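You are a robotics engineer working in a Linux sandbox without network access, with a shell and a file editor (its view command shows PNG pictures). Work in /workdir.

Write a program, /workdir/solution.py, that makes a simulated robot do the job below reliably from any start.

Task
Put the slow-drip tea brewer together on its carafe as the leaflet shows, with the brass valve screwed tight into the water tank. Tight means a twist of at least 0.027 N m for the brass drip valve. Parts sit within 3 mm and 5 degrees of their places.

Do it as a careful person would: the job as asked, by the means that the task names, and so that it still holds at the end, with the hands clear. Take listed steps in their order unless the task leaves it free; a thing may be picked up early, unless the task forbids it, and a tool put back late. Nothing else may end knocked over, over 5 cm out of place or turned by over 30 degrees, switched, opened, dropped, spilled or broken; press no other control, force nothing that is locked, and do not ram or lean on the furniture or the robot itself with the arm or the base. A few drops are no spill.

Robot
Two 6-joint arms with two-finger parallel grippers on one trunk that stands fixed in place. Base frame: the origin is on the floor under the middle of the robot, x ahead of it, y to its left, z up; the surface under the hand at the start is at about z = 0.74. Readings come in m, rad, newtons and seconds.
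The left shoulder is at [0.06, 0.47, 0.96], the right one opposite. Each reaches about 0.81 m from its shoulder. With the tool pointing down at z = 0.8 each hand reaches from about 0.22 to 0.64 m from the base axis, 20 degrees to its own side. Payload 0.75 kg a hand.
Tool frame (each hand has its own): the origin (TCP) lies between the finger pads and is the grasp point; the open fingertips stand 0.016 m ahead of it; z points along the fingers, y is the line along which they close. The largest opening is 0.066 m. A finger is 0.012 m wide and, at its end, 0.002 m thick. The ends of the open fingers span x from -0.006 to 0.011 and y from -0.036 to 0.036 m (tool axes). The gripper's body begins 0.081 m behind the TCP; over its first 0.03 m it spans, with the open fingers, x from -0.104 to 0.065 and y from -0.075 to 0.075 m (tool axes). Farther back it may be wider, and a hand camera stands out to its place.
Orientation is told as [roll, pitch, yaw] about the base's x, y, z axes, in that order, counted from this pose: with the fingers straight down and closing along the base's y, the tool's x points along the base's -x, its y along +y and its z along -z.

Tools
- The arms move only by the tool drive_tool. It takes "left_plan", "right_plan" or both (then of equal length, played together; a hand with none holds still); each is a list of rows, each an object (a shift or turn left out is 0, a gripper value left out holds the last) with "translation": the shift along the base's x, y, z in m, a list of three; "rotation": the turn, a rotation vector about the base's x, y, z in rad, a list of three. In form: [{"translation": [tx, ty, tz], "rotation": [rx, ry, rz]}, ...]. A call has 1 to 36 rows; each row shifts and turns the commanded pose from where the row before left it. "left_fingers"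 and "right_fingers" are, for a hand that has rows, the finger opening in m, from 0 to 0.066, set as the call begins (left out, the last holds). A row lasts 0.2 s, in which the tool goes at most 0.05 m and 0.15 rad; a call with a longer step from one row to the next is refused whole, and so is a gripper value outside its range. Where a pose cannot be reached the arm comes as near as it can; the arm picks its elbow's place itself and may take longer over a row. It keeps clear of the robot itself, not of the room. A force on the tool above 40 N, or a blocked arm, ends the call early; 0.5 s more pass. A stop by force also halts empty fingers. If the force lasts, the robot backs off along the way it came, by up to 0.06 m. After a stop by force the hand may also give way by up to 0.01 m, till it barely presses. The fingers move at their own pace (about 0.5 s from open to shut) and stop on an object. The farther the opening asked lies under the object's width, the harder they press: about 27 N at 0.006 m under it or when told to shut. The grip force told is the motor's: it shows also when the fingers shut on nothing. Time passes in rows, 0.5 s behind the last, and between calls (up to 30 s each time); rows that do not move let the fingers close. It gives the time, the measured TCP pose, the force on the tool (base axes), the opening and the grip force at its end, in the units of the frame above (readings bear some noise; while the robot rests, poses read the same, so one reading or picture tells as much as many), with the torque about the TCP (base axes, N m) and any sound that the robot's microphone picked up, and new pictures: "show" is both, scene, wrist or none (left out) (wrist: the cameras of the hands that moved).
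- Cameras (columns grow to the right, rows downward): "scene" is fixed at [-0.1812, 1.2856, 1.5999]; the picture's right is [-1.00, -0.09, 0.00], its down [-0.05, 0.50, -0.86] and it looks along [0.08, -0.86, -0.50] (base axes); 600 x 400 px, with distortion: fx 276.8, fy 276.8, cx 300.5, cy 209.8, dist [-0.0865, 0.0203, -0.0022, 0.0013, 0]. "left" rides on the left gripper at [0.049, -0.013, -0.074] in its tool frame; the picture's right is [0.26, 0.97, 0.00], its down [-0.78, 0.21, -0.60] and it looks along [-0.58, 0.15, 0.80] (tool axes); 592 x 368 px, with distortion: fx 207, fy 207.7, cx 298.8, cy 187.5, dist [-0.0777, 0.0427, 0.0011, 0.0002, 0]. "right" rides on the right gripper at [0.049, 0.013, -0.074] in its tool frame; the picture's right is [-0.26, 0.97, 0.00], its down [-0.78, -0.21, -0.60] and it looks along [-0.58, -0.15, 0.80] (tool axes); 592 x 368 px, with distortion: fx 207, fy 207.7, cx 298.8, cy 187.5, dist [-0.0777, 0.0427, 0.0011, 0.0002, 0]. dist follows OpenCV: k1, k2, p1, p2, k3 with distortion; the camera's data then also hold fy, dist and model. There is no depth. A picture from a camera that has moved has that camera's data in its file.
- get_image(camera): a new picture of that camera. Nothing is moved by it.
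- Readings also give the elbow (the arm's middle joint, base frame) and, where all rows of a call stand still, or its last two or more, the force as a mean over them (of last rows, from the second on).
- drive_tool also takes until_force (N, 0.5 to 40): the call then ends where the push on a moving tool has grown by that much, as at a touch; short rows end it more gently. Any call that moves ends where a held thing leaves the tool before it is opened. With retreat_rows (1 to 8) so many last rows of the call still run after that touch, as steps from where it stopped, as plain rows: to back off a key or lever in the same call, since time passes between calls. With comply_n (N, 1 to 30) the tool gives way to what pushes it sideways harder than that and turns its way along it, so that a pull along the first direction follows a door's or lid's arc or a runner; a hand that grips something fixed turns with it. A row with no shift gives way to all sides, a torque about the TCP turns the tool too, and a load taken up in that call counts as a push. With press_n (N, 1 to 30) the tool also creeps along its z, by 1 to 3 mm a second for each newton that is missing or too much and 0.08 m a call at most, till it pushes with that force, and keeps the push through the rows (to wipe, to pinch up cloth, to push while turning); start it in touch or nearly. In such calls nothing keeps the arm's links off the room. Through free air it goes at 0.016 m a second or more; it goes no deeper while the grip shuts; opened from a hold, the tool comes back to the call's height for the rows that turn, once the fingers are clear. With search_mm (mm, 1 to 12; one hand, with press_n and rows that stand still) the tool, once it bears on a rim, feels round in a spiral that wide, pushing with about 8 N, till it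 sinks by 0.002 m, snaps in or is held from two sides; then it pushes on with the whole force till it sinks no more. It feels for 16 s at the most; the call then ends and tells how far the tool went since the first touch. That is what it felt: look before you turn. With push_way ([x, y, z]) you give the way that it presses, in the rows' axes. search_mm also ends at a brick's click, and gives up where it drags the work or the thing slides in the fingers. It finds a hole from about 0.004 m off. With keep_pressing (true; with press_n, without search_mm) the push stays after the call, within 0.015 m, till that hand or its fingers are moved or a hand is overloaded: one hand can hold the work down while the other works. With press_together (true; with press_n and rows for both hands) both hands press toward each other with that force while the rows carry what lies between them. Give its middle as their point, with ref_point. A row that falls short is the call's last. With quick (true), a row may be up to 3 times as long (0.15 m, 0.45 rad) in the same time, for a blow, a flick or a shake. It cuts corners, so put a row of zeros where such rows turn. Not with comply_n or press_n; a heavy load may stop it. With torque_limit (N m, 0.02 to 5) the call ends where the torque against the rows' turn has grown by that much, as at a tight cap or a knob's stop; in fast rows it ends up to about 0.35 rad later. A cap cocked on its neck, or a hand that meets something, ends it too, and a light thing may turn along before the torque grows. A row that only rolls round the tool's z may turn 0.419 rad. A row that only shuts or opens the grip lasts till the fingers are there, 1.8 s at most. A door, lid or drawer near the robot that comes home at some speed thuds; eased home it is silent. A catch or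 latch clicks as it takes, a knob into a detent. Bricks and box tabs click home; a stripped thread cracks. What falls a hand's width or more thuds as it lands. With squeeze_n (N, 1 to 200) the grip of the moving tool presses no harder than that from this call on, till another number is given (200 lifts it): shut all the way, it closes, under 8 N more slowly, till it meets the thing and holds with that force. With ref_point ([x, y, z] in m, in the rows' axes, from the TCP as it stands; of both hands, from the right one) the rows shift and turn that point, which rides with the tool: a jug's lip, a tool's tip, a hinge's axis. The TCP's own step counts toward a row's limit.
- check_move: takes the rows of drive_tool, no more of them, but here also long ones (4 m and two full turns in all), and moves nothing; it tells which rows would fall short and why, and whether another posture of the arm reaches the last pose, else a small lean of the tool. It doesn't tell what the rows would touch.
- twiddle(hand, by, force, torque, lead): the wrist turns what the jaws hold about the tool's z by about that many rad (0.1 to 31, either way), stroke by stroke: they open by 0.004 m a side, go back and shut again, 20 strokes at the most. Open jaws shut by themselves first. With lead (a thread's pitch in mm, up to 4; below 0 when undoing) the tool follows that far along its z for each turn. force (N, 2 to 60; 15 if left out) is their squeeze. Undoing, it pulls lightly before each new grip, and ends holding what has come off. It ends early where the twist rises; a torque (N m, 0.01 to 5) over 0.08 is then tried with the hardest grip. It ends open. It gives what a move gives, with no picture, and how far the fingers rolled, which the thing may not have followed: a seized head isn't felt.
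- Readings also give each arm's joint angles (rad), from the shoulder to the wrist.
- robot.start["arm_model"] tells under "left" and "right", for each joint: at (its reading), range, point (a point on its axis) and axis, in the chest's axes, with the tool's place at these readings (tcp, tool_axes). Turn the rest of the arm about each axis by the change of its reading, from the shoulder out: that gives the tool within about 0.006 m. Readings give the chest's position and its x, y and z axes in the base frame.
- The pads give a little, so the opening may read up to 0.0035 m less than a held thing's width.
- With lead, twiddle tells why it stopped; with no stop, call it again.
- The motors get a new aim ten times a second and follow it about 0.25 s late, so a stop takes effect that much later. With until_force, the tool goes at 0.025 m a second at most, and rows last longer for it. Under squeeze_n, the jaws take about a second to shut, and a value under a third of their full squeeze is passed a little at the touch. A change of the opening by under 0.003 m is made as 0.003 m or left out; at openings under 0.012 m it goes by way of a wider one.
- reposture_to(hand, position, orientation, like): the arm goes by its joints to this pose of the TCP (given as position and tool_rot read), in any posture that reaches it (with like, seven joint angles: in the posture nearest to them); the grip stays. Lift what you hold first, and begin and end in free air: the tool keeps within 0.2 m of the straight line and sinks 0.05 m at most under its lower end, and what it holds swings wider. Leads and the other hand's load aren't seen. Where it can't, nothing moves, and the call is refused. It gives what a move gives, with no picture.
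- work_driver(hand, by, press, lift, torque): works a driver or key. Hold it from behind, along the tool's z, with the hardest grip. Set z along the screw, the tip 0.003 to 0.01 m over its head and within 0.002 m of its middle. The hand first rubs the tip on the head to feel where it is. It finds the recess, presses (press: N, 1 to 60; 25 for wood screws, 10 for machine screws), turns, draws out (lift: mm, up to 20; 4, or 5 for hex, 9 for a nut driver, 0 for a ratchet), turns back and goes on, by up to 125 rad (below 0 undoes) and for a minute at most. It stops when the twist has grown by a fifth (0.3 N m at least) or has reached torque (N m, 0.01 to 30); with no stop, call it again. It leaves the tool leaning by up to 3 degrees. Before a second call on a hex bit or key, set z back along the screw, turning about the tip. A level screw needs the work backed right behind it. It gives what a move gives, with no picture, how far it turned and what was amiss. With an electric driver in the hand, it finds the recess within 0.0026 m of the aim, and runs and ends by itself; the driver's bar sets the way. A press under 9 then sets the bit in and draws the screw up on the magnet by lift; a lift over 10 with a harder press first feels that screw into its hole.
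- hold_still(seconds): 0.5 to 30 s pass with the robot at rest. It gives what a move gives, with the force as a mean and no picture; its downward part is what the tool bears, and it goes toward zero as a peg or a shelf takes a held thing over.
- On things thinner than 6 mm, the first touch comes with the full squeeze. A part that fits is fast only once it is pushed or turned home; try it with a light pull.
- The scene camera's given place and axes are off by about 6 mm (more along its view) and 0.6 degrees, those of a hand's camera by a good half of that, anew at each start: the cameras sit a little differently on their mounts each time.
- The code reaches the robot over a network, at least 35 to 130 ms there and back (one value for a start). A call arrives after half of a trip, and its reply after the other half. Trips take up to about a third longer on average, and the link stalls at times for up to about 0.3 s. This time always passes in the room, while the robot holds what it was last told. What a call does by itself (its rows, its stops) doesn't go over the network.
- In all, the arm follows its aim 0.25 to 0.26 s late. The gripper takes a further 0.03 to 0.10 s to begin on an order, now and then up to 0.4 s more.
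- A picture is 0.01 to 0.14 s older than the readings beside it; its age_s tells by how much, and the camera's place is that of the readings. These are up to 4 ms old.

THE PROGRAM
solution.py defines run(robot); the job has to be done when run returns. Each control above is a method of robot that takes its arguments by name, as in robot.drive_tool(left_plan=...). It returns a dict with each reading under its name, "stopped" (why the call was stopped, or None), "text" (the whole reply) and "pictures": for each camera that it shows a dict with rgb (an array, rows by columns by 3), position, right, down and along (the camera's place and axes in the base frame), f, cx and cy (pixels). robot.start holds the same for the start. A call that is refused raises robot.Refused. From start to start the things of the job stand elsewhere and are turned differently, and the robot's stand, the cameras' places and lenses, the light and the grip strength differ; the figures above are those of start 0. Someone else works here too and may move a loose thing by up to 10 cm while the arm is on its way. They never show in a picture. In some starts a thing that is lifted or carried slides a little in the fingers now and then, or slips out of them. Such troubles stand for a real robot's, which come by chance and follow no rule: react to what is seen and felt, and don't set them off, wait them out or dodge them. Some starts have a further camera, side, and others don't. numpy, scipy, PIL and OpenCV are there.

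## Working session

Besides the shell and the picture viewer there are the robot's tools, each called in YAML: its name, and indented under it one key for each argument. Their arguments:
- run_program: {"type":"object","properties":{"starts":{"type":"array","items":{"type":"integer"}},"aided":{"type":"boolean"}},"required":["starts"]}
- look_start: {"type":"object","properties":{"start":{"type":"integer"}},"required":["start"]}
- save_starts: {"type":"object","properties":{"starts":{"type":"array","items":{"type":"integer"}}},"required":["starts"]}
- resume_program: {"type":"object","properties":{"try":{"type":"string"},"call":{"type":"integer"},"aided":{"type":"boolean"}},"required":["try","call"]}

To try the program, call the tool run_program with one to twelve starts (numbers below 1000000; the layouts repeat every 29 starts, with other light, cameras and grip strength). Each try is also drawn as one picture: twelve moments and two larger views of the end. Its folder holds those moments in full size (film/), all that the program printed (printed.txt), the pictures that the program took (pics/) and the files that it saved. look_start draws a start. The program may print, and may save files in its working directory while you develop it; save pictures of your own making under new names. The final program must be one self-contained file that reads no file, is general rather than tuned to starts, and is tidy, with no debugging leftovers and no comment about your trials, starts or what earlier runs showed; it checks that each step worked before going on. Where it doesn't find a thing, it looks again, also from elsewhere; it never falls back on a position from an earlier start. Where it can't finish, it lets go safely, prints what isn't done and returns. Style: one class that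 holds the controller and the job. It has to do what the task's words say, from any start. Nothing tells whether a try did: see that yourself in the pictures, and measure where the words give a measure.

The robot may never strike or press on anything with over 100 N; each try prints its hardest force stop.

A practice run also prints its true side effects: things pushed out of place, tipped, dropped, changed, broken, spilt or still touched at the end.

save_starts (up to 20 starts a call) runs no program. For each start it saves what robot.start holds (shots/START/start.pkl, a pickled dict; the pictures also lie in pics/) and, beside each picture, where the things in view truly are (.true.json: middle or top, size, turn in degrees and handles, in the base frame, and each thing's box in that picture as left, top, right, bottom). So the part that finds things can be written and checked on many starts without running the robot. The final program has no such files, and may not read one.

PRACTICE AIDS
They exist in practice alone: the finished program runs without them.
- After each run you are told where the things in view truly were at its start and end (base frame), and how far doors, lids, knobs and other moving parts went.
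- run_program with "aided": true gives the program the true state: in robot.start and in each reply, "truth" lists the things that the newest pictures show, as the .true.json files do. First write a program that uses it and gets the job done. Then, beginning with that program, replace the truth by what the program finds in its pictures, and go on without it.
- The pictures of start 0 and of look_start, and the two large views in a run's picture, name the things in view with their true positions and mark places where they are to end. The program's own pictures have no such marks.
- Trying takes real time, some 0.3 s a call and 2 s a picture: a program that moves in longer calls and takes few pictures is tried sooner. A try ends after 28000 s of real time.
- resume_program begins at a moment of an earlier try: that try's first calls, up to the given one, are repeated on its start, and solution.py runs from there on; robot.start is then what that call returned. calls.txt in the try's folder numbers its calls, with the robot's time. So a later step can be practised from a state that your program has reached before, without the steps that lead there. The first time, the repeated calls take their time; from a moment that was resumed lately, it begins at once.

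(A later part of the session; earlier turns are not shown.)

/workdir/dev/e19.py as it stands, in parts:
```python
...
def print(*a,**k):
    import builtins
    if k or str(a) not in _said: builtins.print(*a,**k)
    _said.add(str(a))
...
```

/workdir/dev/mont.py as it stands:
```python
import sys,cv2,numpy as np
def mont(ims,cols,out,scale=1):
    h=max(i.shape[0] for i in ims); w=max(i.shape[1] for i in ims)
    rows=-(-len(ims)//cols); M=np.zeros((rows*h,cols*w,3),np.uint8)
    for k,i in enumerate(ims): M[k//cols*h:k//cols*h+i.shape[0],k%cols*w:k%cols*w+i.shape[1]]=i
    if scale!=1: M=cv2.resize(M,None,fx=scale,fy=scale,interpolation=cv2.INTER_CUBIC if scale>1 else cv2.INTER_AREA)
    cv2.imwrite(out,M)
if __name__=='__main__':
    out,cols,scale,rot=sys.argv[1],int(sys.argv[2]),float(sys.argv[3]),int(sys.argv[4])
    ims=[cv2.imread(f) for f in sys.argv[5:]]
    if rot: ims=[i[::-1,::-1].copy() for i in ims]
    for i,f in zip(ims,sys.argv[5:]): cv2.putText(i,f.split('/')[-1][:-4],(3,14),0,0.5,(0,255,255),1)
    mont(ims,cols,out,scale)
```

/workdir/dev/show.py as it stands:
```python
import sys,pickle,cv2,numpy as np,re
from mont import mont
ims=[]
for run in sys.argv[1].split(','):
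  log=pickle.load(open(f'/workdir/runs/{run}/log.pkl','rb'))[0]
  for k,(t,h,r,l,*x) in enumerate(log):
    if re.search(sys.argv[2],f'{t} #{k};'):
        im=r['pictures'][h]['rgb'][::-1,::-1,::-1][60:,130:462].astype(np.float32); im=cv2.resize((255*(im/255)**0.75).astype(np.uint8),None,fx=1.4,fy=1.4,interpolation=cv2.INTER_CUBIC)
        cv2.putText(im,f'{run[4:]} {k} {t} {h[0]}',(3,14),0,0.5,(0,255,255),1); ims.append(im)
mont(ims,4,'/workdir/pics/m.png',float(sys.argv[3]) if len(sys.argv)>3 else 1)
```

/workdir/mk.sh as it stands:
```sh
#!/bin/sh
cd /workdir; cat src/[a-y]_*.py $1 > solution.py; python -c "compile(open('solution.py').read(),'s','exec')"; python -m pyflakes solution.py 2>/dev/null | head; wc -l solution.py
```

```bash
cd /workdir && ./mk.sh dev/e19.py && cp -r src src_040
```

```text
1358 solution.py
```

run_program:
  starts: [3,55,50,1,4,11,13,15,16,17,18,19]
  aided: true

```text
start 3: the program ran to its end; ended at 522 s after 321 calls; force stops 0; side effects: none; picture: runs/040_start3/film.png
truly, at the start (base frame, m): glass carafe middle [0.484, -0.081, 0.784], turned -86.0 degrees; black collar middle [0.47, 0.347, 0.753], turned -63.0 degrees; short glass chamber middle [0.485, -0.357, 0.769], turned -111.0 degrees; steel flower basket middle [0.54, 0.076, 0.763], turned 160.0 degrees; copper shower plate middle [0.598, -0.186, 0.75], turned -162.0 degrees; blue-striped water tank middle [0.446, 0.062, 0.775], turned 162.0 degrees; bamboo lid middle [0.543, 0.222, 0.749], turned 22.0 degrees; brass drip valve middle [0.417, 0.158, 0.803], turned -78.0 degrees; bamboo valve holder middle [0.417, 0.158, 0.751], turned -78.0 degrees
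truly, at the end (base frame, m): glass carafe middle [0.328, 0.048, 0.784], turned -67.0 degrees; black collar middle [0.322, 0.064, 0.831], turned -109.0 degrees; short glass chamber middle [0.322, 0.065, 0.861], turned -68.0 degrees; steel flower basket middle [0.322, 0.065, 0.881], turned 119.0 degrees; copper shower plate middle [0.322, 0.066, 0.907], turned -138.0 degrees; blue-striped water tank middle [0.322, 0.065, 0.943], turned -50.0 degrees; bamboo lid middle [0.323, 0.065, 0.98], turned -3.0 degrees; brass drip valve middle [0.322, 0.065, 0.963], turned 82.0 degrees
the lid is not where it was; trying again
The brewer is put together and its valve is tight.
aims 8 off [0. 1.] [0. 2.] [0. 2.] [0. 3.] [0. 2.] [0. 2.] [1. 2.]

start 55: the program ran to its end; ended at 525 s after 327 calls; force stops 0; side effects: none; picture: runs/040_start55/film.png
truly, at the start (base frame, m): glass carafe middle [0.454, -0.026, 0.784], turned 35.0 degrees; black collar middle [0.542, 0.176, 0.753], turned 161.0 degrees; short glass chamber middle [0.325, -0.332, 0.769], turned -94.0 degrees; steel flower basket middle [0.454, -0.144, 0.763], turned -7.0 degrees; copper shower plate middle [0.607, -0.192, 0.75], turned 67.0 degrees; blue-striped water tank middle [0.356, -0.178, 0.775], turned 45.0 degrees; bamboo lid middle [0.631, 0.312, 0.749], turned 22.0 degrees; brass drip valve middle [0.337, 0.222, 0.803], turned -93.0 degrees; bamboo valve holder middle [0.337, 0.222, 0.751], turned -93.0 degrees
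truly, at the end (base frame, m): glass carafe middle [0.332, 0.07, 0.784], turned 50.0 degrees; black collar middle [0.321, 0.056, 0.831], turned 129.0 degrees; short glass chamber middle [0.321, 0.055, 0.861], turned -16.0 degrees; steel flower basket middle [0.322, 0.054, 0.881], turned 3.0 degrees; copper shower plate middle [0.322, 0.055, 0.907], turned 94.0 degrees; blue-striped water tank middle [0.322, 0.055, 0.943], turned -65.0 degrees; bamboo lid middle [0.321, 0.056, 0.98], turned -21.0 degrees; brass drip valve middle [0.322, 0.055, 0.963], turned 123.0 degrees
  call 192 drive_tool ['in row 5 (right hand): the held thing left the tool;']
the tank has slipped out of the fingers; trying again
  call 193 drive_tool ['in row 1 (right hand): the held thing left the tool;']
The brewer is put together and its valve is tight.
aims 8 off [-0. -1.] [-0. -2.] [ 1. -3.] [ 1. -2.] [ 1. -2.] [ 1. -2.] [-0. -1.]

start 50: the program ran to its end; ended at 536 s after 348 calls; force stops 0; side effects: none; picture: runs/040_start50/film.png
truly, at the start (base frame, m): glass carafe middle [0.476, -0.009, 0.784], turned 67.0 degrees; black collar middle [0.343, -0.112, 0.753], turned -3.0 degrees; short glass chamber middle [0.329, -0.005, 0.769], turned -79.0 degrees; steel flower basket middle [0.394, 0.409, 0.763], turned -67.0 degrees; copper shower plate middle [0.439, -0.219, 0.75], turned -21.0 degrees; blue-striped water tank middle [0.331, -0.293, 0.775], turned -178.0 degrees; bamboo lid middle [0.369, 0.2, 0.749], turned -105.0 degrees; brass drip valve middle [0.457, 0.223, 0.803], turned -57.0 degrees; bamboo valve holder middle [0.457, 0.223, 0.751], turned -57.0 degrees
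truly, at the end (base frame, m): glass carafe middle [0.33, 0.079, 0.784], turned 83.0 degrees; black collar middle [0.328, 0.062, 0.831], turned 9.0 degrees; short glass chamber middle [0.328, 0.061, 0.861], turned -162.0 degrees; steel flower basket middle [0.328, 0.061, 0.881], turned -110.0 degrees; copper shower plate middle [0.327, 0.061, 0.907], turned 9.0 degrees; blue-striped water tank middle [0.327, 0.06, 0.943], turned 124.0 degrees; bamboo lid middle [0.327, 0.06, 0.98], turned -103.0 degrees; brass drip valve middle [0.327, 0.06, 0.963], turned 148.0 degrees
The brewer is put together and its valve is tight.
aims 9 off [ 0. -1.] [ 0. -2.] [ 0. -2.] [-1. -2.] [-1. -3.] [-1. -3.] [-1. -3.]

start 1: the program ran to its end; ended at 518 s after 330 calls; force stops 0; side effects: none; picture: runs/040_start1/film.png
truly, at the start (base frame, m): glass carafe middle [0.467, 0.003, 0.784], turned -154.0 degrees; black collar middle [0.329, 0.117, 0.753], turned 15.0 degrees; short glass chamber middle [0.554, -0.357, 0.769], turned -103.0 degrees; steel flower basket middle [0.326, -0.142, 0.763], turned 138.0 degrees; copper shower plate middle [0.458, -0.24, 0.75], turned 141.0 degrees; blue-striped water tank middle [0.587, -0.19, 0.775], turned 87.0 degrees; bamboo lid middle [0.547, 0.181, 0.749], turned -65.0 degrees; brass drip valve middle [0.387, 0.248, 0.803], turned -110.0 degrees; bamboo valve holder middle [0.387, 0.248, 0.751], turned -110.0 degrees; leaflet middle [0.768, 0.006, 0.873], turned -92.0 degrees
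truly, at the end (base frame, m): glass carafe middle [0.306, 0.054, 0.784], turned -165.0 degrees; black collar middle [0.322, 0.058, 0.831], turned -59.0 degrees; short glass chamber middle [0.323, 0.058, 0.861], turned -54.0 degrees; steel flower basket middle [0.323, 0.057, 0.881], turned 149.0 degrees; copper shower plate middle [0.324, 0.058, 0.907], turned 172.0 degrees; blue-striped water tank middle [0.324, 0.057, 0.943], turned 119.0 degrees; bamboo lid middle [0.325, 0.057, 0.98], turned -22.0 degrees; brass drip valve middle [0.324, 0.057, 0.963], turned -137.0 degrees; pink-capped rose tube middle [0.184, 0.831, 0.798], turned 20.0 degrees; blue-capped pea flower tube middle [0.128, 0.831, 0.798], turned -25.0 degrees
The brewer is put together and its valve is tight.
aims 9 off [ 0. -0.] [ 1. -0.] [ 1. -1.] [ 2. -0.] [ 2. -1.] [ 2. -1.] [ 3. -1.]

start 4: the program ran to its end; ended at 524 s after 341 calls; force stops 0; side effects: none; picture: runs/040_start4/film.png
truly, at the start (base frame, m): glass carafe middle [0.425, 0.039, 0.784], turned -88.0 degrees; black collar middle [0.43, 0.211, 0.753], turned 9.0 degrees; short glass chamber middle [0.457, -0.274, 0.769], turned -82.0 degrees; steel flower basket middle [0.552, 0.11, 0.763], turned -57.0 degrees; copper shower plate middle [0.583, -0.129, 0.75], turned 13.0 degrees; blue-striped water tank middle [0.285, 0.15, 0.775], turned -129.0 degrees; bamboo lid middle [0.32, 0.291, 0.749], turned 166.0 degrees; brass drip valve middle [0.467, 0.297, 0.803], turned -94.0 degrees; bamboo valve holder middle [0.467, 0.297, 0.751], turned -94.0 degrees
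truly, at the end (base frame, m): glass carafe middle [0.276, 0.023, 0.784], turned -103.0 degrees; black collar middle [0.28, 0.039, 0.831], turned 49.0 degrees; short glass chamber middle [0.28, 0.039, 0.861], turned -41.0 degrees; steel flower basket middle [0.281, 0.04, 0.881], turned -84.0 degrees; copper shower plate middle [0.281, 0.04, 0.907], turned 45.0 degrees; blue-striped water tank middle [0.282, 0.039, 0.943], turned -145.0 degrees; bamboo lid middle [0.282, 0.039, 0.98], turned 69.0 degrees; brass drip valve middle [0.282, 0.039, 0.963], turned -141.0 degrees
The brewer is put together and its valve is tight.
aims 9 off [ 0. -0.] [ 0. -0.] [1. 1.] [1. 1.] [ 2. -0.] [ 2. -0.] [ 2. -0.]

start 11: the program ran to its end; ended at 568 s after 354 calls; force stops 0; side effects: none; picture: runs/040_start11/film.png
truly, at the start (base frame, m): glass carafe middle [0.563, 0.041, 0.784], turned -33.0 degrees; black collar middle [0.548, 0.19, 0.753], turned 8.0 degrees; short glass chamber middle [0.453, -0.156, 0.769], turned -109.0 degrees; steel flower basket middle [0.429, 0.13, 0.763], turned 84.0 degrees; copper shower plate middle [0.457, -0.27, 0.75], turned -158.0 degrees; blue-striped water tank middle [0.566, -0.238, 0.775], turned 28.0 degrees; bamboo lid middle [0.401, -0.033, 0.749], turned 145.0 degrees; brass drip valve middle [0.526, 0.327, 0.803], turned -82.0 degrees; bamboo valve holder middle [0.526, 0.327, 0.751], turned -82.0 degrees
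truly, at the end (base frame, m): glass carafe middle [0.319, 0.034, 0.784], turned -53.0 degrees; black collar middle [0.308, 0.047, 0.831], turned -22.0 degrees; short glass chamber middle [0.307, 0.047, 0.861], turned -83.0 degrees; steel flower basket middle [0.306, 0.048, 0.881], turned -13.0 degrees; copper shower plate middle [0.305, 0.048, 0.907], turned -128.0 degrees; blue-striped water tank middle [0.305, 0.048, 0.943], turned -42.0 degrees; bamboo lid middle [0.306, 0.049, 0.98], turned 106.0 degrees; brass drip valve middle [0.305, 0.048, 0.963], turned 126.0 degrees
The brewer is put together and its valve is tight.
aims 9 off [-1. -0.] [-2. -0.] [-3.  1.] [-4.  1.] [-4.  1.] [-4.  1.] [-3.  2.]

start 13: the program ran to its end; ended at 510 s after 324 calls; force stops 0; side effects: none; picture: runs/040_start13/film.png
truly, at the start (base frame, m): glass carafe middle [0.329, 0.177, 0.784], turned 0.0 degrees; black collar middle [0.612, 0.243, 0.753], turned 21.0 degrees; short glass chamber middle [0.618, 0.104, 0.769], turned -87.0 degrees; steel flower basket middle [0.296, 0.375, 0.763], turned 79.0 degrees; copper shower plate middle [0.338, -0.234, 0.75], turned -143.0 degrees; blue-striped water tank middle [0.501, 0.106, 0.775], turned -127.0 degrees; bamboo lid middle [0.579, 0.431, 0.749], turned 155.0 degrees; brass drip valve middle [0.379, 0.391, 0.803], turned -104.0 degrees; bamboo valve holder middle [0.379, 0.391, 0.751], turned -104.0 degrees
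truly, at the end (base frame, m): glass carafe middle [0.289, 0.081, 0.784], turned -18.0 degrees; black collar middle [0.274, 0.086, 0.831], turned -17.0 degrees; short glass chamber middle [0.275, 0.086, 0.861], turned -115.0 degrees; steel flower basket middle [0.276, 0.086, 0.881], turned 39.0 degrees; copper shower plate middle [0.276, 0.086, 0.907], turned -73.0 degrees; blue-striped water tank middle [0.277, 0.085, 0.943], turned -145.0 degrees; bamboo lid middle [0.276, 0.085, 0.98], turned 64.0 degrees; brass drip valve middle [0.277, 0.085, 0.964], turned -145.0 degrees; bamboo valve holder middle [0.378, 0.391, 0.751], turned -104.0 degrees
the carafe is not where it was; trying again
The brewer is put together and its valve is tight.
aims 8 off [ 1. -0.] [ 2. -0.] [ 3. -0.] [ 3. -0.] [ 4. -1.] [ 4. -1.] [ 3. -1.]

start 15: the program ran to its end; ended at 492 s after 326 calls; force stops 0; side effects: none; picture: runs/040_start15/film.png
truly, at the start (base frame, m): glass carafe middle [0.386, 0.132, 0.784], turned -30.0 degrees; black collar middle [0.316, 0.434, 0.753], turned -111.0 degrees; short glass chamber middle [0.521, 0.189, 0.769], turned 71.0 degrees; steel flower basket middle [0.543, 0.503, 0.763], turned 124.0 degrees; copper shower plate middle [0.341, -0.123, 0.75], turned 98.0 degrees; blue-striped water tank middle [0.438, -0.085, 0.775], turned 109.0 degrees; bamboo lid middle [0.547, 0.0, 0.749], turned 2.0 degrees; brass drip valve middle [0.413, 0.316, 0.803], turned -68.0 degrees; bamboo valve holder middle [0.413, 0.316, 0.751], turned -68.0 degrees
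truly, at the end (base frame, m): glass carafe middle [0.386, 0.132, 0.784], turned -30.0 degrees; black collar middle [0.372, 0.141, 0.831], turned -150.0 degrees; short glass chamber middle [0.372, 0.141, 0.861], turned 39.0 degrees; steel flower basket middle [0.371, 0.141, 0.881], turned 77.0 degrees; copper shower plate middle [0.37, 0.14, 0.907], turned 89.0 degrees; blue-striped water tank middle [0.371, 0.14, 0.943], turned 110.0 degrees; bamboo lid middle [0.372, 0.14, 0.98], turned -30.0 degrees; brass drip valve middle [0.371, 0.14, 0.964], turned -97.0 degrees; bamboo valve holder middle [0.413, 0.317, 0.751], turned -68.0 degrees
the lid is not where it was; trying again
The brewer is put together and its valve is tight.
aims 8 off [0. 1.] [0. 1.] [-1.  1.] [-2. -0.] [-1. -0.] [-1. -0.] [ 0. -0.]

start 16: the program ran to its end; ended at 665 s after 421 calls; force stops 0; side effects: none; picture: runs/040_start16/film.png
truly, at the start (base frame, m): glass carafe middle [0.664, 0.189, 0.784], turned -170.0 degrees; black collar middle [0.428, 0.12, 0.753], turned -174.0 degrees; short glass chamber middle [0.417, -0.141, 0.769], turned -107.0 degrees; steel flower basket middle [0.625, -0.101, 0.763], turned -120.0 degrees; copper shower plate middle [0.506, -0.273, 0.75], turned 64.0 degrees; blue-striped water tank middle [0.697, -0.192, 0.775], turned 7.0 degrees; bamboo lid middle [0.566, 0.318, 0.749], turned 172.0 degrees; brass drip valve middle [0.514, 0.178, 0.803], turned -66.0 degrees; bamboo valve holder middle [0.514, 0.178, 0.751], turned -66.0 degrees
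truly, at the end (base frame, m): glass carafe middle [0.445, 0.308, 0.784], turned 157.0 degrees; black collar middle [0.461, 0.301, 0.831], turned -70.0 degrees; short glass chamber middle [0.462, 0.301, 0.861], turned -98.0 degrees; steel flower basket middle [0.463, 0.302, 0.881], turned 147.0 degrees; copper shower plate middle [0.463, 0.302, 0.907], turned 113.0 degrees; blue-striped water tank middle [0.463, 0.302, 0.943], turned -86.0 degrees; bamboo lid middle [0.462, 0.302, 0.98], turned 148.0 degrees; brass drip valve middle [0.463, 0.302, 0.963], turned -176.0 degrees
the basket is not where it was; trying again
The brewer is put together and its valve is tight.
aims 12 off [ 1. -1.] [ 2. -1.] [3. 0.] [3. 0.] [3. 0.] [3. 0.] [2. 0.]

start 17: the program ran to its end; ended at 481 s after 319 calls; force stops 0; side effects: none; picture: runs/040_start17/film.png
truly, at the start (base frame, m): glass carafe middle [0.484, 0.096, 0.784], turned -83.0 degrees; black collar middle [0.333, -0.091, 0.753], turned 117.0 degrees; short glass chamber middle [0.331, 0.19, 0.769], turned 56.0 degrees; steel flower basket middle [0.659, 0.101, 0.763], turned 145.0 degrees; copper shower plate middle [0.448, -0.027, 0.75], turned -37.0 degrees; blue-striped water tank middle [0.366, -0.221, 0.775], turned -45.0 degrees; bamboo lid middle [0.658, 0.196, 0.749], turned 167.0 degrees; brass drip valve middle [0.45, 0.326, 0.803], turned -105.0 degrees; bamboo valve holder middle [0.45, 0.326, 0.751], turned -105.0 degrees
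truly, at the end (base frame, m): glass carafe middle [0.32, 0.045, 0.784], turned -101.0 degrees; black collar middle [0.323, 0.061, 0.831], turned 123.0 degrees; short glass chamber middle [0.322, 0.062, 0.861], turned 93.0 degrees; steel flower basket middle [0.321, 0.063, 0.881], turned 138.0 degrees; copper shower plate middle [0.32, 0.063, 0.907], turned -71.0 degrees; blue-striped water tank middle [0.321, 0.062, 0.943], turned -126.0 degrees; bamboo lid middle [0.321, 0.063, 0.98], turned 168.0 degrees; brass drip valve middle [0.321, 0.062, 0.963], turned 149.0 degrees; bamboo valve holder middle [0.451, 0.327, 0.751], turned -105.0 degrees
The brewer is put together and its valve is tight.
aims 8 off [-0. -0.] [-1.  1.] [-2.  2.] [-3.  2.] [-2.  1.] [-2.  1.] [-2.  2.]

start 18: the program ran to its end; ended at 502 s after 336 calls; force stops 0; side effects: none; picture: runs/040_start18/film.png
truly, at the start (base frame, m): glass carafe middle [0.528, 0.212, 0.784], turned 144.0 degrees; black collar middle [0.398, 0.051, 0.753], turned 107.0 degrees; short glass chamber middle [0.339, -0.061, 0.769], turned -137.0 degrees; steel flower basket middle [0.489, 0.067, 0.763], turned -146.0 degrees; copper shower plate middle [0.447, -0.145, 0.75], turned -2.0 degrees; blue-striped water tank middle [0.396, 0.221, 0.775], turned -58.0 degrees; bamboo lid middle [0.296, 0.198, 0.749], turned -13.0 degrees; brass drip valve middle [0.469, 0.431, 0.803], turned -120.0 degrees; bamboo valve holder middle [0.469, 0.431, 0.751], turned -120.0 degrees; leaflet middle [0.773, 0.197, 0.873], turned -94.0 degrees
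truly, at the end (base frame, m): glass carafe middle [0.502, 0.313, 0.784], turned 153.0 degrees; black collar middle [0.517, 0.305, 0.831], turned 105.0 degrees; short glass chamber middle [0.517, 0.305, 0.861], turned -95.0 degrees; steel flower basket middle [0.518, 0.305, 0.881], turned -55.0 degrees; copper shower plate middle [0.518, 0.306, 0.907], turned 49.0 degrees; blue-striped water tank middle [0.519, 0.306, 0.943], turned 18.0 degrees; bamboo lid middle [0.518, 0.305, 0.98], turned 16.0 degrees; brass drip valve middle [0.519, 0.306, 0.963], turned 132.0 degrees; bamboo valve holder middle [0.469, 0.431, 0.751], turned -120.0 degrees
The brewer is put together and its valve is tight.
aims 9 off [ 0. -1.] [ 0. -1.] [ 1. -1.] [1. 0.] [2. 0.] [2. 0.] [ 1. -1.]

start 19: the program ran to its end; ended at 520 s after 337 calls; force stops 0; side effects: none; picture: runs/040_start19/film.png
truly, at the start (base frame, m): glass carafe middle [0.439, 0.103, 0.784], turned 48.0 degrees; black collar middle [0.432, 0.258, 0.753], turned 114.0 degrees; short glass chamber middle [0.309, 0.217, 0.769], turned 69.0 degrees; copper shower plate middle [0.336, -0.172, 0.75], turned -45.0 degrees; blue-striped water tank middle [0.43, -0.087, 0.775], turned -51.0 degrees; bamboo lid middle [0.531, 0.453, 0.749], turned -7.0 degrees; brass drip valve middle [0.386, 0.361, 0.803], turned -63.0 degrees; bamboo valve holder middle [0.386, 0.361, 0.751], turned -63.0 degrees
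truly, at the end (base frame, m): glass carafe middle [0.336, 0.075, 0.784], turned 44.0 degrees; black collar middle [0.325, 0.063, 0.831], turned 87.0 degrees; short glass chamber middle [0.326, 0.064, 0.861], turned 70.0 degrees; steel flower basket middle [0.325, 0.064, 0.881], turned 69.0 degrees; copper shower plate middle [0.325, 0.065, 0.907], turned -28.0 degrees; blue-striped water tank middle [0.324, 0.064, 0.943], turned -39.0 degrees; bamboo lid middle [0.323, 0.064, 0.98], turned -71.0 degrees; brass drip valve middle [0.324, 0.064, 0.963], turned -105.0 degrees; bamboo valve holder middle [0.386, 0.361, 0.751], turned -63.0 degrees
the carafe is not where it was; trying again
  call 134 drive_tool ['in row 6 (left hand): the held thing left the tool; ']
the chamber has slipped out of the fingers; trying again
The brewer is put together and its valve is tight.
aims 8 off [ 1. -1.] [2. 0.] [1. 0.] [1. 1.] [-0.  0.] [-0.  0.] [-1.  0.]
```

```bash
cd /workdir && for s in 11 13 16 17 50 3; do echo == $s; grep -E "OFF|stroke" runs/040_start$s/say.txt; done
```

```text
== 11
   OFF collar est [-0.7  1.4] [-0.1  0.8]
   OFF chamber est [-0.4  0.8] [-1.1 -1.2] [-1.1 -1.2]
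   OFF basket est [-0.9 -1.5] [-1.1 -1.2] [-1.1 -1.2] [-1.1 -2.2]
   OFF plate est [-1.5  0.2] [-1.1 -1.2] [-1.1 -1.2] [-1.1 -1.2] [-2.1 -2.2]
   OFF tank est [-2.1 -0.1] [-1.1 -1.2] [-1.1 -1.2] [-2.1 -2.2] [-2.1 -2.2] [-3.1 -2.2]
   OFF valve est [-2.1 -0.1] [-1.1 -1.2] [-1.1 -1.2] [-2.1 -2.2] [-2.1 -2.2] [-3.1 -1.2] [-3.1 -1.2]
      stroke 4 (np.float64(4.946435897423926), False) moves [-0.2  0.1 -0.3] [-0.1 -1.4 -1.6] [-0.9 -1.4 -0.9]
      stroke 4 (np.float64(4.943353251561668), False) moves [-0.3 -0.  -0.3] [ 0.3 -1.  -1.6] [-1.8 -1.7  0.1]
      stroke 4 (np.float64(4.738028019373981), True) moves [-0.9 -0.3 -0.2] [-0.1 -0.8 -2.4] [-0.  -0.9 -1.5]
      stroke 10 (np.float64(0.0468628537889213), True) moves [ 0.1  1.  -0.9] [-0.1  1.8 -0.7] [ 0.   1.8 -0.4]
   OFF lid est [-3.4  1.9] [-1.1 -0.2] [-2.1 -0.2] [-3.1  0.8] [-4.1  0.8] [-4.1  0.8] [-4.1  0.8] [-3.1  1.8]
== 13
   OFF collar est [ 0.6 -1. ] [ 0.7 -0.1]
   OFF chamber est [ 1.8 -0.2] [ 0.7 -0.1] [1.7 0.9]
   OFF basket est [ 1.9 -1.1] [ 0.7 -0.1] [ 1.7 -0.1] [ 1.7 -0.1]
   OFF plate est [ 1.3 -0.7] [ 0.7 -0.1] [ 1.7 -0.1] [1.7 0.9] [ 1.7 -0.1]
   OFF tank est [ 1.7 -0.1] [ 0.7 -0.1] [ 1.7 -0.1] [1.7 0.9] [1.7 0.9] [1.7 0.9]
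   OFF valve est [ 1.7 -0.1] [ 0.7 -0.1] [ 1.7 -0.1] [2.7 0.9] [ 1.7 -0.1] [ 2.7 -0.1] [ 2.7 -0.1]
      stroke 4 (np.float64(5.027705783206415), False) moves [ 0.2  0.2 -0.1] [ 0.4 -0.4 -1.6] [ 0.1 -0.6 -1.6]
      stroke 4 (np.float64(5.025913496506773), False) moves [ 0.1  0.  -0.2] [ 0.4 -1.  -2.2] [ 0.3 -1.  -2.2]
      stroke 4 (np.float64(2.4610043990797505), True) moves [ 0.2  0.1 -0.5] [ 0.4  0.4 -1.3] [ 1.2  0.2 -1.2]
      stroke 10 (np.float64(0.062108359773994426), True) moves [ 0.3 -0.1 -0.2] [ 0.7  0.1 -0.8] [ 0.6  0.4 -0.7]
   OFF lid est [ 2.6 -2.4] [ 0.7 -0.1] [ 1.7 -0.1] [ 2.7 -0.1] [ 2.7 -0.1] [ 3.7 -1.1] [ 3.7 -1.1] [ 2.7 -1.1]
== 16
   OFF collar est [-0.6 -1.2] [ 0.8 -0.6]
   OFF chamber est [ 2.2 -0.3] [ 0.8 -0.6] [ 0.8 -0.6]
   OFF basket est [ 2.2 -0.3] [ 0.8 -0.6] [ 0.8 -0.6] [ -12.2 -253.6]
   OFF basket est [ 1.5 -0.6] [ 0.8 -0.6] [ 0.8 -0.6] [ 0.8 -0.6]
   OFF plate est [ 1.5 -0.6] [ 0.8 -0.6] [ 0.8 -0.6] [ 0.8 -0.6] [ -13.2 -403.6]
   OFF plate est [2.7 1.5] [ 0.8 -0.6] [0.8 0.4] [1.8 1.4] [1.8 1.4]
   OFF tank est [2.7 1.5] [ 0.8 -0.6] [0.8 0.4] [1.8 1.4] [1.8 1.4] [  85.8 -350.6]
   OFF tank est [2.8 1.2] [ 0.8 -0.6] [0.8 0.4] [1.8 1.4] [1.8 1.4] [0.8 1.4]
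   OFF valve est [2.8 1.2] [ 0.8 -0.6] [ 1.8 -0.6] [1.8 0.4] [1.8 1.4] [1.8 0.4] [1.8 0.4]
      stroke 4 (np.float64(4.9652973423432325), False) moves [ 0.5  0.1 -0.3] [ 0.8  0.8 -1.8] [ 0.7  0.8 -1.9]
      stroke 4 (np.float64(4.969294644672141), False) moves [ 0.5 -0.1 -0.3] [ 0.9 -0.4 -1.4] [ 0.5 -0.6 -1.5]
      stroke 4 (np.float64(4.96482564464468), False) moves [ 0.1 -0.1  0.1] [ 1.3  1.  -2. ] [ 1.3  0.9 -2.1]
      stroke 10 (np.float64(0.2536817413147858), True) moves [ 0.2 -0.  -0.1] [ 0.1 -0.4 -2.8] [-0.1 -0.1 -2.6]
   OFF lid est [2.3 0.4] [ 0.8 -0.6] [ 1.8 -0.6] [2.8 0.4] [2.8 0.4] [2.8 0.4] [2.8 0.4] [1.8 0.4]
== 17
   OFF collar est [ 0.6 -0.9] [ 1.1 -0.2]
   OFF chamber est [-0.1 -0.5] [ 0.1 -0.2] [0.1 0.8]
   OFF basket est [2.2 1.2] [ 0.1 -0.2] [1.1 0.8] [2.1 1.8]
   OFF plate est [1.6 0.9] [ 0.1 -0.2] [1.1 0.8] [1.1 1.8] [0.1 0.8]
   OFF tank est [ 2.6 -0.1] [ 0.1 -0.2] [1.1 0.8] [1.1 1.8] [0.1 0.8] [1.1 0.8]
   OFF valve est [ 2.6 -0.1] [ 1.1 -0.2] [1.1 0.8] [1.1 1.8] [1.1 0.8] [1.1 0.8] [1.1 0.8]
      stroke 4 (np.float64(5.047604241998213), False) moves [ 0.5  0.3 -0.5] [ 1.  -0.4 -2.1] [ 0.6 -0.4 -2.1]
      stroke 4 (np.float64(5.053721748510005), False) moves [ 0.5 -0.  -0.3] [ 0.5  0.1 -2.2] [ 0.1  0.  -2.1]
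      stroke 4 (np.float64(3.8812433948351557), True) moves [ 0.1 -0.1 -0.2] [ 0.7 -1.3 -2.1] [ 1.2 -1.7 -0.7]
      stroke 10 (np.float64(0.24060322074598695), True) moves [ 0.3  0.3 -0.5] [-0.4  0.6 -2.8] [ 0.2  0.8 -1.5]
   OFF lid est [-2.1  2.1] [-0.1 -0.2] [-1.1  0.8] [-2.1  1.8] [-3.1  1.8] [-2.1  0.8] [-2.1  0.8] [-2.1  1.8]
== 50
   OFF collar est [-0.3  1.4] [ 0.  -0.6]
   OFF chamber est [-0.2  0.7] [ 0.  -0.6] [-1.  -0.6]
   OFF basket est [-1.  -0.1] [ 0.  -0.6] [-1.  -1.6] [-1.  -1.6]
   OFF plate est [-0.   0.6] [ 0.  -0.6] [-1.  -1.6] [ 0.  -1.6] [ 0.  -1.6]
   OFF tank est [-0.1  0.3] [ 0.  -0.6] [-1.  -1.6] [ 0.  -1.6] [ 0.  -2.6] [ 1.  -1.6]
   OFF valve est [-0.1  0.3] [ 0.  -0.6] [-1.  -1.6] [ 0.  -1.6] [ 0.  -2.6] [ 1.  -2.6] [ 1.  -2.6]
      stroke 4 (np.float64(5.029015192282012), False) moves [-0.1  0.  -0.2] [ 0.4 -0.7 -1.8] [ 1.  -0.7 -1.6]
      stroke 4 (np.float64(5.027996593157518), False) moves [0. 0. 0.] [ 0.7 -0.6 -3.6] [ 0.8 -0.5 -3.5]
      stroke 4 (np.float64(5.030717070742503), False) moves [-0.2 -0.1 -0.1] [-0.4  0.7 -4.8] [-0.8  0.5 -4. ]
      stroke 10 (np.float64(0.2532839809270331), True) moves [ 0.4  0.3 -0.6] [ 0.5  0.6 -3.9] [ 1.   0.7 -3.7]
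   OFF lid est [-0.4 -0.7] [ 0.  -0.6] [ 0.  -1.6] [ 0.  -1.6] [-1.  -1.6] [-1.  -2.6] [-1.  -2.6] [-1.  -2.6]
== 3
   OFF collar est [0. 0.] [0.7 0.9]
   OFF chamber est [0.4 0.7] [0.7 0.9] [-0.3  0.9]
   OFF basket est [3.1 1.2] [0.7 0.9] [1.7 1.9] [1.7 1.9]
   OFF plate est [2.  2.1] [0.7 0.9] [1.7 1.9] [1.7 1.9] [1.7 1.9]
   OFF tank est [3.4 2.7] [0.7 0.9] [1.7 1.9] [1.7 1.9] [1.7 1.9] [1.7 2.9]
   OFF valve est [3.4 2.7] [0.7 0.9] [1.7 0.9] [1.7 1.9] [1.7 1.9] [2.7 2.9] [2.7 2.9]
      stroke 4 (np.float64(5.028060501521178), False) moves [ 0.  -0.9 -0.3] [ 0.3 -1.3 -1.7] [ 0.1 -1.2 -1.5]
      stroke 4 (np.float64(5.019475251658559), False) moves [ 0.2 -0.1 -0.5] [-0.3 -1.1 -1.8] [-1.  -1.2 -1.5]
      stroke 4 (np.float64(5.0171674106392175), False) moves [-0.1 -0.2 -0.3] [ 0.6 -0.5 -3.6] [ 0.2 -0.9 -3.4]
      stroke 10 (np.float64(0.35659303184318425), True) moves [ 0.2 -0.3 -0.4] [ 0.2 -0.3 -2.7] [ 0.6 -0.2 -2.5]
   OFF lid est [1.7 3.9] [0.4 0.8] [0.4 1.8] [0.4 1.8] [0.4 2.8] [0.4 1.8] [0.4 1.8] [1.4 1.8]
```

```bash
cd /workdir && cat dev/q8.py dev/q9.py dev/q10.py; cat runs/040_start11/say.txt | cut -c1-230 | sed -n 1,80p
```

```text
from h import *
import collections
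E=collections.defaultdict(list); names=list(PARTS)
for run in sorted(sum([glob.glob(f'/workdir/runs/{r}_start*') for r in sys.argv[1].split(',')],[])):
    b,V=load(os.path.basename(run),'^back|^near|^aside|^knob'); prev={}
    for v in V:
        t,n=v.tag.split(); B=v.meta['built']
        if not B or n not in v.truth or v.truth[n][2]<0.81 or t=='knob': continue
        m=[x for x in B if x!='valve'][-1]
        if m not in v.truth: continue
        y=v.tool[1][:,1]; x=unit(np.cross(y,UP)); prev[t]=np.array([x[:2],y[:2]])@(v.truth[n]-v.truth[m])[:2]*1e3
        if t=='back' and 'near' in prev: E[n].append(np.r_[prev['near'],prev['back'],np.arccos(-v.tool[1][2,2]),v.hand=='left']); prev={}
for n in names[1:]:
    A=np.array(E[n]); print(n,len(A),'near',A[:,:2].mean(0),A[:,:2].std(0),'back',A[:,2:4].mean(0),A[:,2:4].std(0))
A=np.vstack([E[n] for n in names[1:6]])
for nm,m in ('left',A[:,5]>0),('right',A[:,5]==0),('lean<.2',A[:,4]<.2),('lean>.2',A[:,4]>.2): print(nm,m.sum(),A[m,2:4].mean(0),A[m,2:4].std(0))
from h import *
from multiprocessing import Pool
def go(run):
    b,V=load(run,'^back|^knob'); out=[]; ref={}
    for v in V:
        t,n=v.tag.split(); B=v.meta['built']
        if t=='knob': n='tank'
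        if n=='valve' or not B or n not in v.truth or v.truth[n][2]<0.81 or 'carafe' not in v.truth: continue
        f=b.locate(v,n,v.truth[n])
        if not f: continue
        def level(f,h):
            ray=f.foot+f.axis*h-v.position; z=TABLE+b.seat(f.name)+h
            return (v.position+ray*(0.35+0.65*(z-v.position[2])/ray[2]))[:2]-v.truth[f.name][:2]
        e=level(f,PARTS[n][2]*MM); ref.setdefault(v.hand,e)
        scr=[upright(m,np.r_[f.foot[:2],TABLE+b.seat(m)]) for m in B[1:]+[n] if m!='valve']
        c=b.fit(v,upright('carafe',np.r_[f.foot[:2],TABLE]),np.eye(3)[FIVE_WAYS],[.008,.008,.004,0,0],[.01,.01,.003,.005,.005],scr)
        y=v.tool[1][:,1]; M=np.array([unit(np.cross(y,UP))[:2],y[:2]])*1e3
        out.append((t+n,run,c.score,c.seen,*M@(e-level(c,0.01)),*M@(e-ref[v.hand]),v.hand=='left')); v.features.clear()
    return out
if __name__=='__main__':
    cv2.setNumThreads(1)
    runs=[os.path.basename(r) for r in sorted(glob.glob('/workdir/runs/03[89]_start*'))]
    with Pool(2) as p: R=sum(p.map(go,runs),[])
    for k in dict.fromkeys(r[0] for r in R):
        A=np.array([r[2:] for r in R if r[0]==k]); print(k,len(A),'score %.2f %.2f seen %.0f'%(A[:,0].min(),A[:,0].mean(),A[:,1].mean()),'one view',A[:,2:4].mean(0),A[:,2:4].std(0),'by arm',A[:,4:6].mean(0),A[:,4:6].std(0))
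from h import *
for run in sorted(sum([glob.glob(f'/workdir/runs/{r}_start*') for r in sys.argv[1].split(',')],[])):
    log=pickle.load(open(run+'/log.pkl','rb'))[0]; T=[truthpos(l[2]) for l in log if l[0] in('knob valve','back lid','pick lid')]; T=[t for t in T if 'tank' in t and 'carafe' in t]
    if not T: continue
    r=unit(T[0]['tank'][:2]-SHOULDER['left'][:2]); M=np.array([r,[-r[1],r[0]]])*1e3; f=lambda e:'%.0f,%.0f'%tuple(M@e[:2]+0.001)
    S=re.findall(r'stroke (\d+) \(np.float64\(([-\d.e]+)\), (\w)',open(run+'/say.txt').read())
    print(run[-10:],'carafe',*[f(t['carafe']-T[0]['carafe']) for t in T[1:]],'| drift',*[f(t['tank']-t['carafe']) for t in T],'|',*['%.1f%s'%(float(a),s) for F,a,s in S])
68 #20 pick lid left 0.15 0.066 ('lid', [0.401, -0.033, 0.749], 0.74, 0, 145.0)
       locate lid ('1.47', array([-7.4,  1.6,  0.8]), 'tilt 0.3')
71 #21 pick lid left 0.15 0.066 ('lid', [0.401, -0.033, 0.749], 0.74, 0, 145.0)
       locate lid ('1.49', array([-7.2,  1.5,  0.3]), 'tilt 0.2')
80 #22 aside lid left 0.15 0.0572 ('lid', [0.359, 0.242, 0.775], 0.766, 0, 129.0)
       locate_load lid ('1.44', array([-7.7,  1.1,  0.2]), 'tilt 0.3')
84 #23 near lid left 0.14 0.0572 ('lid', [0.356, 0.246, 0.756], 0.747, 0, 129.0)
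       locate_load lid ('1.46', array([-8.7,  1. ,  0.5]), 'tilt 0.6')
94 #24 back lid left 0.15 0.066 ('lid', [0.361, 0.242, 0.749], 0.74, 0, 129.0)
       locate lid ('1.50', array([-8. ,  0.9,  1. ]), 'tilt 0.3')
97 #25 pick carafe left 0.42 0.066 ('carafe', [0.563, 0.041, 0.784], 0.74, 0, -33.0)
       locate carafe ('1.12', array([-5.9,  1. , -1.1]), 'tilt 0.2')
100 #26 pick carafe left 0.42 0.066 ('carafe', [0.563, 0.041, 0.784], 0.74, 0, -33.0)
       locate carafe ('1.08', array([-6.4,  1.6, -0.8]), 'tilt 0.1')
106 #27 aside carafe left 0.43 0.0543 ('carafe', [0.316, 0.036, 0.814], 0.77, 0, -53.0)
       locate_load carafe ('1.02', array([-5.7,  0.6,  0.5]), 'tilt 0.2')
110 #28 near carafe left 0.43 0.0543 ('carafe', [0.318, 0.034, 0.79], 0.746, 0, -53.0)
       locate_load carafe ('1.02', array([-6.5,  0.5,  0.1]), 'tilt 0.1')
119 #29 back carafe left 0.44 0.066 ('carafe', [0.319, 0.034, 0.784], 0.74, 0, -53.0)
       locate carafe ('0.98', array([-5.7, -0.5, -0.9]), 'tilt 0.5')
122 #30 pick collar left 0.01 0.066 ('collar', [0.548, 0.19, 0.753], 0.74, 0, 8.0)
       locate collar ('0.94', array([-7.3,  1.7, -0.5]), 'tilt 0.5')
125 #31 pick collar left 0.01 0.066 ('collar', [0.548, 0.19, 0.753], 0.74, 0, 8.0)
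       locate collar ('0.97', array([-7.4,  1.7,  0.1]), 'tilt 0.3')
131 #32 aside collar left 0.0 0.0569 ('carafe', [0.319, 0.034, 0.784], 0.74, 0, -53.0) ('collar', [0.329, 0.015, 0.857], 0.844, 0, -23.0)
       locate_load collar ('1.39', array([-6.5,  0.6,  0.7]), 'tilt 0.2')
       locate_top carafe ('1.07', array([-7. ,  0.7,  0.6]), 'tilt 0.2')
135 #33 near collar left 0.0 0.0569 ('carafe', [0.319, 0.034, 0.784], 0.74, 0, -53.0) ('collar', [0.307, 0.047, 0.848], 0.835, 0, -23.0)
       locate_load collar ('1.48', array([-7. ,  0.5,  0.5]), 'tilt 0.2')
145 #34 back collar left 0.01 0.066 ('carafe', [0.319, 0.034, 0.784], 0.74, 0, -53.0) ('collar', [0.309, 0.048, 0.831], 0.818, 0, -23.0)
       locate collar ('1.44', array([-6.7,  0.7,  0.8]), 'tilt 1.9')
   OFF collar est [-0.7  1.4] [-0.1  0.8]
149 #35 pick chamber right 0.3 0.066 ('chamber', [0.453, -0.156, 0.769], 0.74, 0, -109.0)
       locate chamber ('1.01', array([-6. ,  2.7, -0.1]), 'tilt 0.3')
152 #36 pick chamber right 0.3 0.066 ('chamber', [0.453, -0.156, 0.769], 0.74, 0, -109.0)
       locate chamber ('1.03', array([-6. ,  3.1, -0.1]), 'tilt 0.2')
158 #37 aside chamber right 0.3 0.0551 ('collar', [0.309, 0.048, 0.831], 0.818, 0, -23.0) ('chamber', [0.316, 0.058, 0.889], 0.86, 0, -84.0)
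       locate_load chamber ('0.94', array([-7. ,  3.2, -0.2]), 'tilt 0.5')
       locate_top collar ('0.64', array([-7.2,  2.7,  0.1]), 'tilt 0.2')
162 #38 near chamber right 0.29 0.0551 ('collar', [0.309, 0.048, 0.831], 0.818, 0, -23.0) ('chamber', [0.31, 0.042, 0.879], 0.85, 1, -83.0)
       locate_load chamber ('0.95', array([-7.7,  4. , -0.3]), 'tilt 0.6')
171 #39 back chamber right 0.29 0.066 ('collar', [0.308, 0.046, 0.831], 0.818, 0, -23.0) ('chamber', [0.308, 0.046, 0.861], 0.832, 0, -83.0)
       locate chamber ('0.87', array([-6.9,  3.8, -0.7]), 'tilt 0.2')
   OFF chamber est [-0.4  0.8] [-1.1 -1.2] [-1.1 -1.2]
175 #40 pick basket left 0.0 0.066 ('basket', [0.429, 0.13, 0.763], 0.74, 0, 84.0)
       locate basket ('1.33', array([-7.1,  1.9, -0.9]), 'tilt 0.8')
178 #41 pick basket left 0.01 0.066 ('basket', [0.429, 0.13, 0.763], 0.74, 0, 84.0)
       locate basket ('1.16', array([-7. ,  2. , -1.1]), 'tilt 1.0')
185 #42 aside basket left 0.0 0.0543 ('chamber', [0.308, 0.046, 0.861], 0.832, 0, -83.0) ('basket', [0.325, 0.018, 0.928], 0.905, 0, -4.0)
       locate_load basket ('1.03', array([-6.9,  0.9, -0.2]), 'tilt 1.0')
       locate_top chamber ('1.24', array([-6.3,  1. , -1.1]), 'tilt 0.2')
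189 #43 near basket left 0.02 0.0543 ('chamber', [0.308, 0.046, 0.861], 0.832, 0, -83.0) ('basket', [0.308, 0.046, 0.921], 0.897, 1, -5.0)
       locate_load basket ('0.96', array([-5.8,  0.5,  0.8]), 'tilt 0.3')
196 #44 back basket left 0.02 0.066 ('chamber', [0.308, 0.046, 0.861], 0.832, 0, -83.0) ('basket', [0.308, 0.045, 0.881], 0.858, 0, -5.0)
       locate basket ('1.12', array([-6.8,  1. , -1.1]), 'tilt 0.8')
   OFF basket est [-0.9 -1.5] [-1.1 -1.2] [-1.1 -1.2] [-1.1 -2.2]
200 #45 pick plate right 0.3 0.066 ('plate', [0.457, -0.27, 0.75], 0.74, 0, -158.0)
       locate plate ('1.12', array([-4.7,  2.7, -1.7]), 'tilt 0.7')
203 #46 pick plate right 0.3 0.066 ('plate', [0.457, -0.27, 0.75], 0.74, 0, -158.0)
       locate plate ('1.13', array([-4.9,  2.4, -1.3]), 'tilt 0.3')
210 #47 aside plate right 0.29 0.0546 ('basket', [0.308, 0.045, 0.881], 0.858, 0, -5.0) ('plate', [0.31, 0.052, 0.931], 0.92, 0, -120.0)
       locate_load plate ('1.09', array([-6.3,  4.1, -1. ]), 'tilt 0.7')
       locate_top basket ('0.87', array([-7.4,  4.1, -1.2]), 'tilt 0.5')
214 #48 near plate right 0.29 0.0546 ('basket', [0.308, 0.045, 0.881], 0.858, 0, -5.0) ('plate', [0.307, 0.044, 0.921], 0.911, 0, -120.0)
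       locate_load plate ('1.08', array([-6.9,  4. , -1.6]), 'tilt 0.5')
223 #49 back plate right 0.31 0.0658 ('basket', [0.308, 0.046, 0.881], 0.858, 0, -5.0) ('plate', [0.307, 0.045, 0.907], 0.897, 0, -120.0)
       locate plate ('1.03', array([-6.8,  4.5, -2.1]), 'tilt 0.7')
   OFF plate est [-1.5  0.2] [-1.1 -1.2] [-1.1 -1.2] [-1.1 -1.2] [-2.1 -2.2]
226 #50 pick tank right 0.3 0.0658 ('tank', [0.566, -0.238, 0.775], 0.74, 0, 28.0)
       locate tank ('1.01', array([-5.5,  2.7, -0.5]), 'tilt 0.2')
229 #51 pick tank right 0.3 0.0658 ('tank', [0.566, -0.238, 0.775], 0.74, 0, 28.0)
       locate tank ('1.00', array([-5.7,  2.4, -0.6]), 'tilt 0.3')
235 #52 aside tank right 0.3 0.0556 ('plate', [0.307, 0.045, 0.907], 0.897, 0, -120.0) ('tank', [0.313, 0.057, 0.97], 0.934, 0, 68.0)
       locate_load tank ('0.96', array([-6.6,  4. ,  0.1]), 'tilt 0.1')
       locate_top plate ('0.45', array([-6.9,  3.6, -2. ]), 'tilt 0.1')
239 #53 near tank right 0.29 0.0556 ('plate', [0.307, 0.045, 0.907], 0.897, 0, -120.0) ('tank', [0.309, 0.044, 0.954], 0.919, 1, 68.0)
       locate_load tank ('0.91', array([-7.3,  3.5, -0.7]), 'tilt 0.5')
246 #54 back tank right 0.3 0.0658 ('plate', [0.307, 0.045, 0.907], 0.897, 0, -120.0) ('tank', [0.306, 0.045, 0.943], 0.908, 0, 68.0)
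       locate tank ('0.79', array([-6.7,  4. , -1.3]), 'tilt 0.1')
   OFF tank est [-2.1 -0.1] [-1.1 -1.2] [-1.1 -1.2] [-2.1 -2.2] [-2.1 -2.2] [-3.1 -2.2]
```

```bash
cd /workdir/dev && sed -i 's/03\[89\]_start/0[34][90]_start/' q9.py && sed -i "s#runs/0\[34\]\[90\]_start\*#runs/039_start*')+glob.glob('/workdir/runs/040_start*#" q9.py && grep -n glob q9.py && OMP_NUM_THREADS=1 timeout 550 python q9.py; python q8.py 040; python q10.py 040
```

```text
22:    runs=[os.path.basename(r) for r in sorted(glob.glob('/workdir/runs/039_start*')+glob.glob('/workdir/runs/040_start*'))]
backcollar 22 score 0.45 0.81 seen 49 one view [-0.5 -0.1] [1.  0.6] by arm [0. 0.] [0. 0.]
backchamber 19 score 0.46 0.73 seen 42 one view [-0.7  0.1] [0.8 0.8] by arm [0.4 0.2] [0.5 0.5]
backbasket 19 score 0.26 0.68 seen 44 one view [-0.3 -0.4] [1.3 2.6] by arm [0.5 0.4] [0.6 0.6]
backplate 19 score -0.04 0.58 seen 35 one view [-1.1 -0.7] [4.2 2.6] by arm [0.4 0.2] [0.7 0.5]
backtank 18 score 0.00 0.36 seen 25 one view [-0.6 -1.1] [2.5 3.2] by arm [0.4 0.4] [0.7 0.8]
knobtank 72 score 0.49 0.66 seen 50 one view [-1.2 -0.7] [1.2 1.4] by arm [ 1.1 -0.2] [0.9 0.8]
backlid 18 score 0.29 0.71 seen 49 one view [-0.9 -0.8] [1.4 3.2] by arm [-0.1  0.5] [0.6 0.7]
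collar 12 near [-0.3  0.1] [1.  1.3] back [0.  0.3] [0.7 0.6]
chamber 12 near [-1.2 -0.7] [1.3 1.5] back [-0.1  0.1] [0.5 0.6]
basket 12 near [-0.6 -0.3] [1.1 0.8] back [0.3 0.1] [0.6 0.6]
plate 12 near [-0.9  0.6] [0.8 0.9] back [-0.6  0.1] [0.5 0.4]
tank 12 near [-0.8 -0.5] [0.6 1.1] back [-0.2 -0.2] [0.8 0.6]
040_start1 carafe 0,0 0,0 0,0 0,0 0,0 0,0 | drift -0,-1 0,-0 1,1 1,2 2,1 2,1 2,1 | 5.0F 5.0F 2.6T 0.0T
40_start11 carafe 0,0 0,0 -137,-197 -137,-197 -137,-197 -137,-197 -137,-197 -137,-197 -137,-197 | drift 244,-154 244,-154 244,-154 -1,-3 -3,-3 -2,-2 -3,-4 -4,-4 -4,-4 -3,-3 | 4.9F 4.9F 4.7T 0.0T
40_start13 carafe 0,0 0,0 0,0 0,0 0,0 0,0 | drift 1,2 1,3 1,3 2,3 2,3 2,3 3,3 | 5.0F 5.0F 2.5T 0.1T
40_start15 carafe 0,0 0,0 0,0 0,0 0,0 0,0 0,0 0,0 0,0 0,0 | drift -2,-0 -2,-0 -2,-1 -1,-1 -0,-1 -0,-1 -0,-1 -0,-1 -0,-1 -0,-1 -0,-1 | 4.9F 4.9F 2.8T 0.0T
40_start16 carafe 0,0 0,0 -232,-83 -232,-83 -232,-83 -232,-83 -232,-83 -232,-83 -232,-83 | drift 288,-254 288,-254 288,-254 1,2 1,2 1,2 2,2 2,2 2,2 2,2 | 5.0F 5.0F 5.0F 0.3T
40_start17 carafe 0,0 0,0 0,0 0,0 0,0 0,0 | drift -0,1 -1,1 -1,-0 -2,-2 -2,-2 -2,-2 -2,-1 | 5.0F 5.1F 3.9T 0.2T
40_start18 carafe 0,0 0,0 0,0 0,0 0,0 0,0 | drift 0,1 0,-0 1,-0 1,1 2,1 2,1 2,1 | 5.0F 5.0F 2.7T 0.1T
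40_start19 carafe 0,0 0,0 0,0 0,0 0,0 0,0 | drift 1,1 -0,2 -0,2 -0,2 0,1 0,1 -0,0 | 5.1F 5.1F 2.5T 0.0T
040_start3 carafe 0,0 0,0 -1,-0 -1,-0 -1,-0 -1,-0 -1,-0 | drift -1,4 -1,4 -3,4 -2,3 -2,2 -2,2 -2,2 -1,1 | 5.0F 5.0F 5.0F 0.4T
040_start4 carafe 0,0 1,1 1,1 1,1 1,1 1,1 | drift -1,2 -0,3 -1,2 0,2 1,2 1,2 1,2 | 5.0F 5.0F 2.6T 0.0T
40_start50 carafe 0,0 0,0 0,0 0,0 0,0 0,0 | drift 3,-1 3,-1 2,-1 1,-2 1,-2 1,-2 2,-2 | 5.0F 5.0F 5.0F 0.3T
40_start55 carafe 0,0 0,0 0,0 0,0 0,0 0,0 | drift 2,-2 2,-1 2,-1 2,-1 2,-1 2,-1 2,-1 | 5.0F 5.0F 5.0F 0.0TTraceback (most recent call last):
  File "/workdir/dev/q8.py", line 14, in <module>
    A=np.array(E[n]); print(n,len(A),'near',A[:,:2].mean(0),A[:,:2].std(0),'back',A[:,2:4].mean(0),A[:,2:4].std(0))
                                            ~^^^^^^
IndexError: too many indices for array: array is 1-dimensional, but 2 were indexed
```

```bash
cd /workdir/dev && python show.py 040_start11,040_start13 'knob|back lid|back tank|aside lid' 0.75 && python -c "
from PIL import Image; print(Image.open('/workdir/pics/m.png').size)"
```

```text
(1395, 1293)
```

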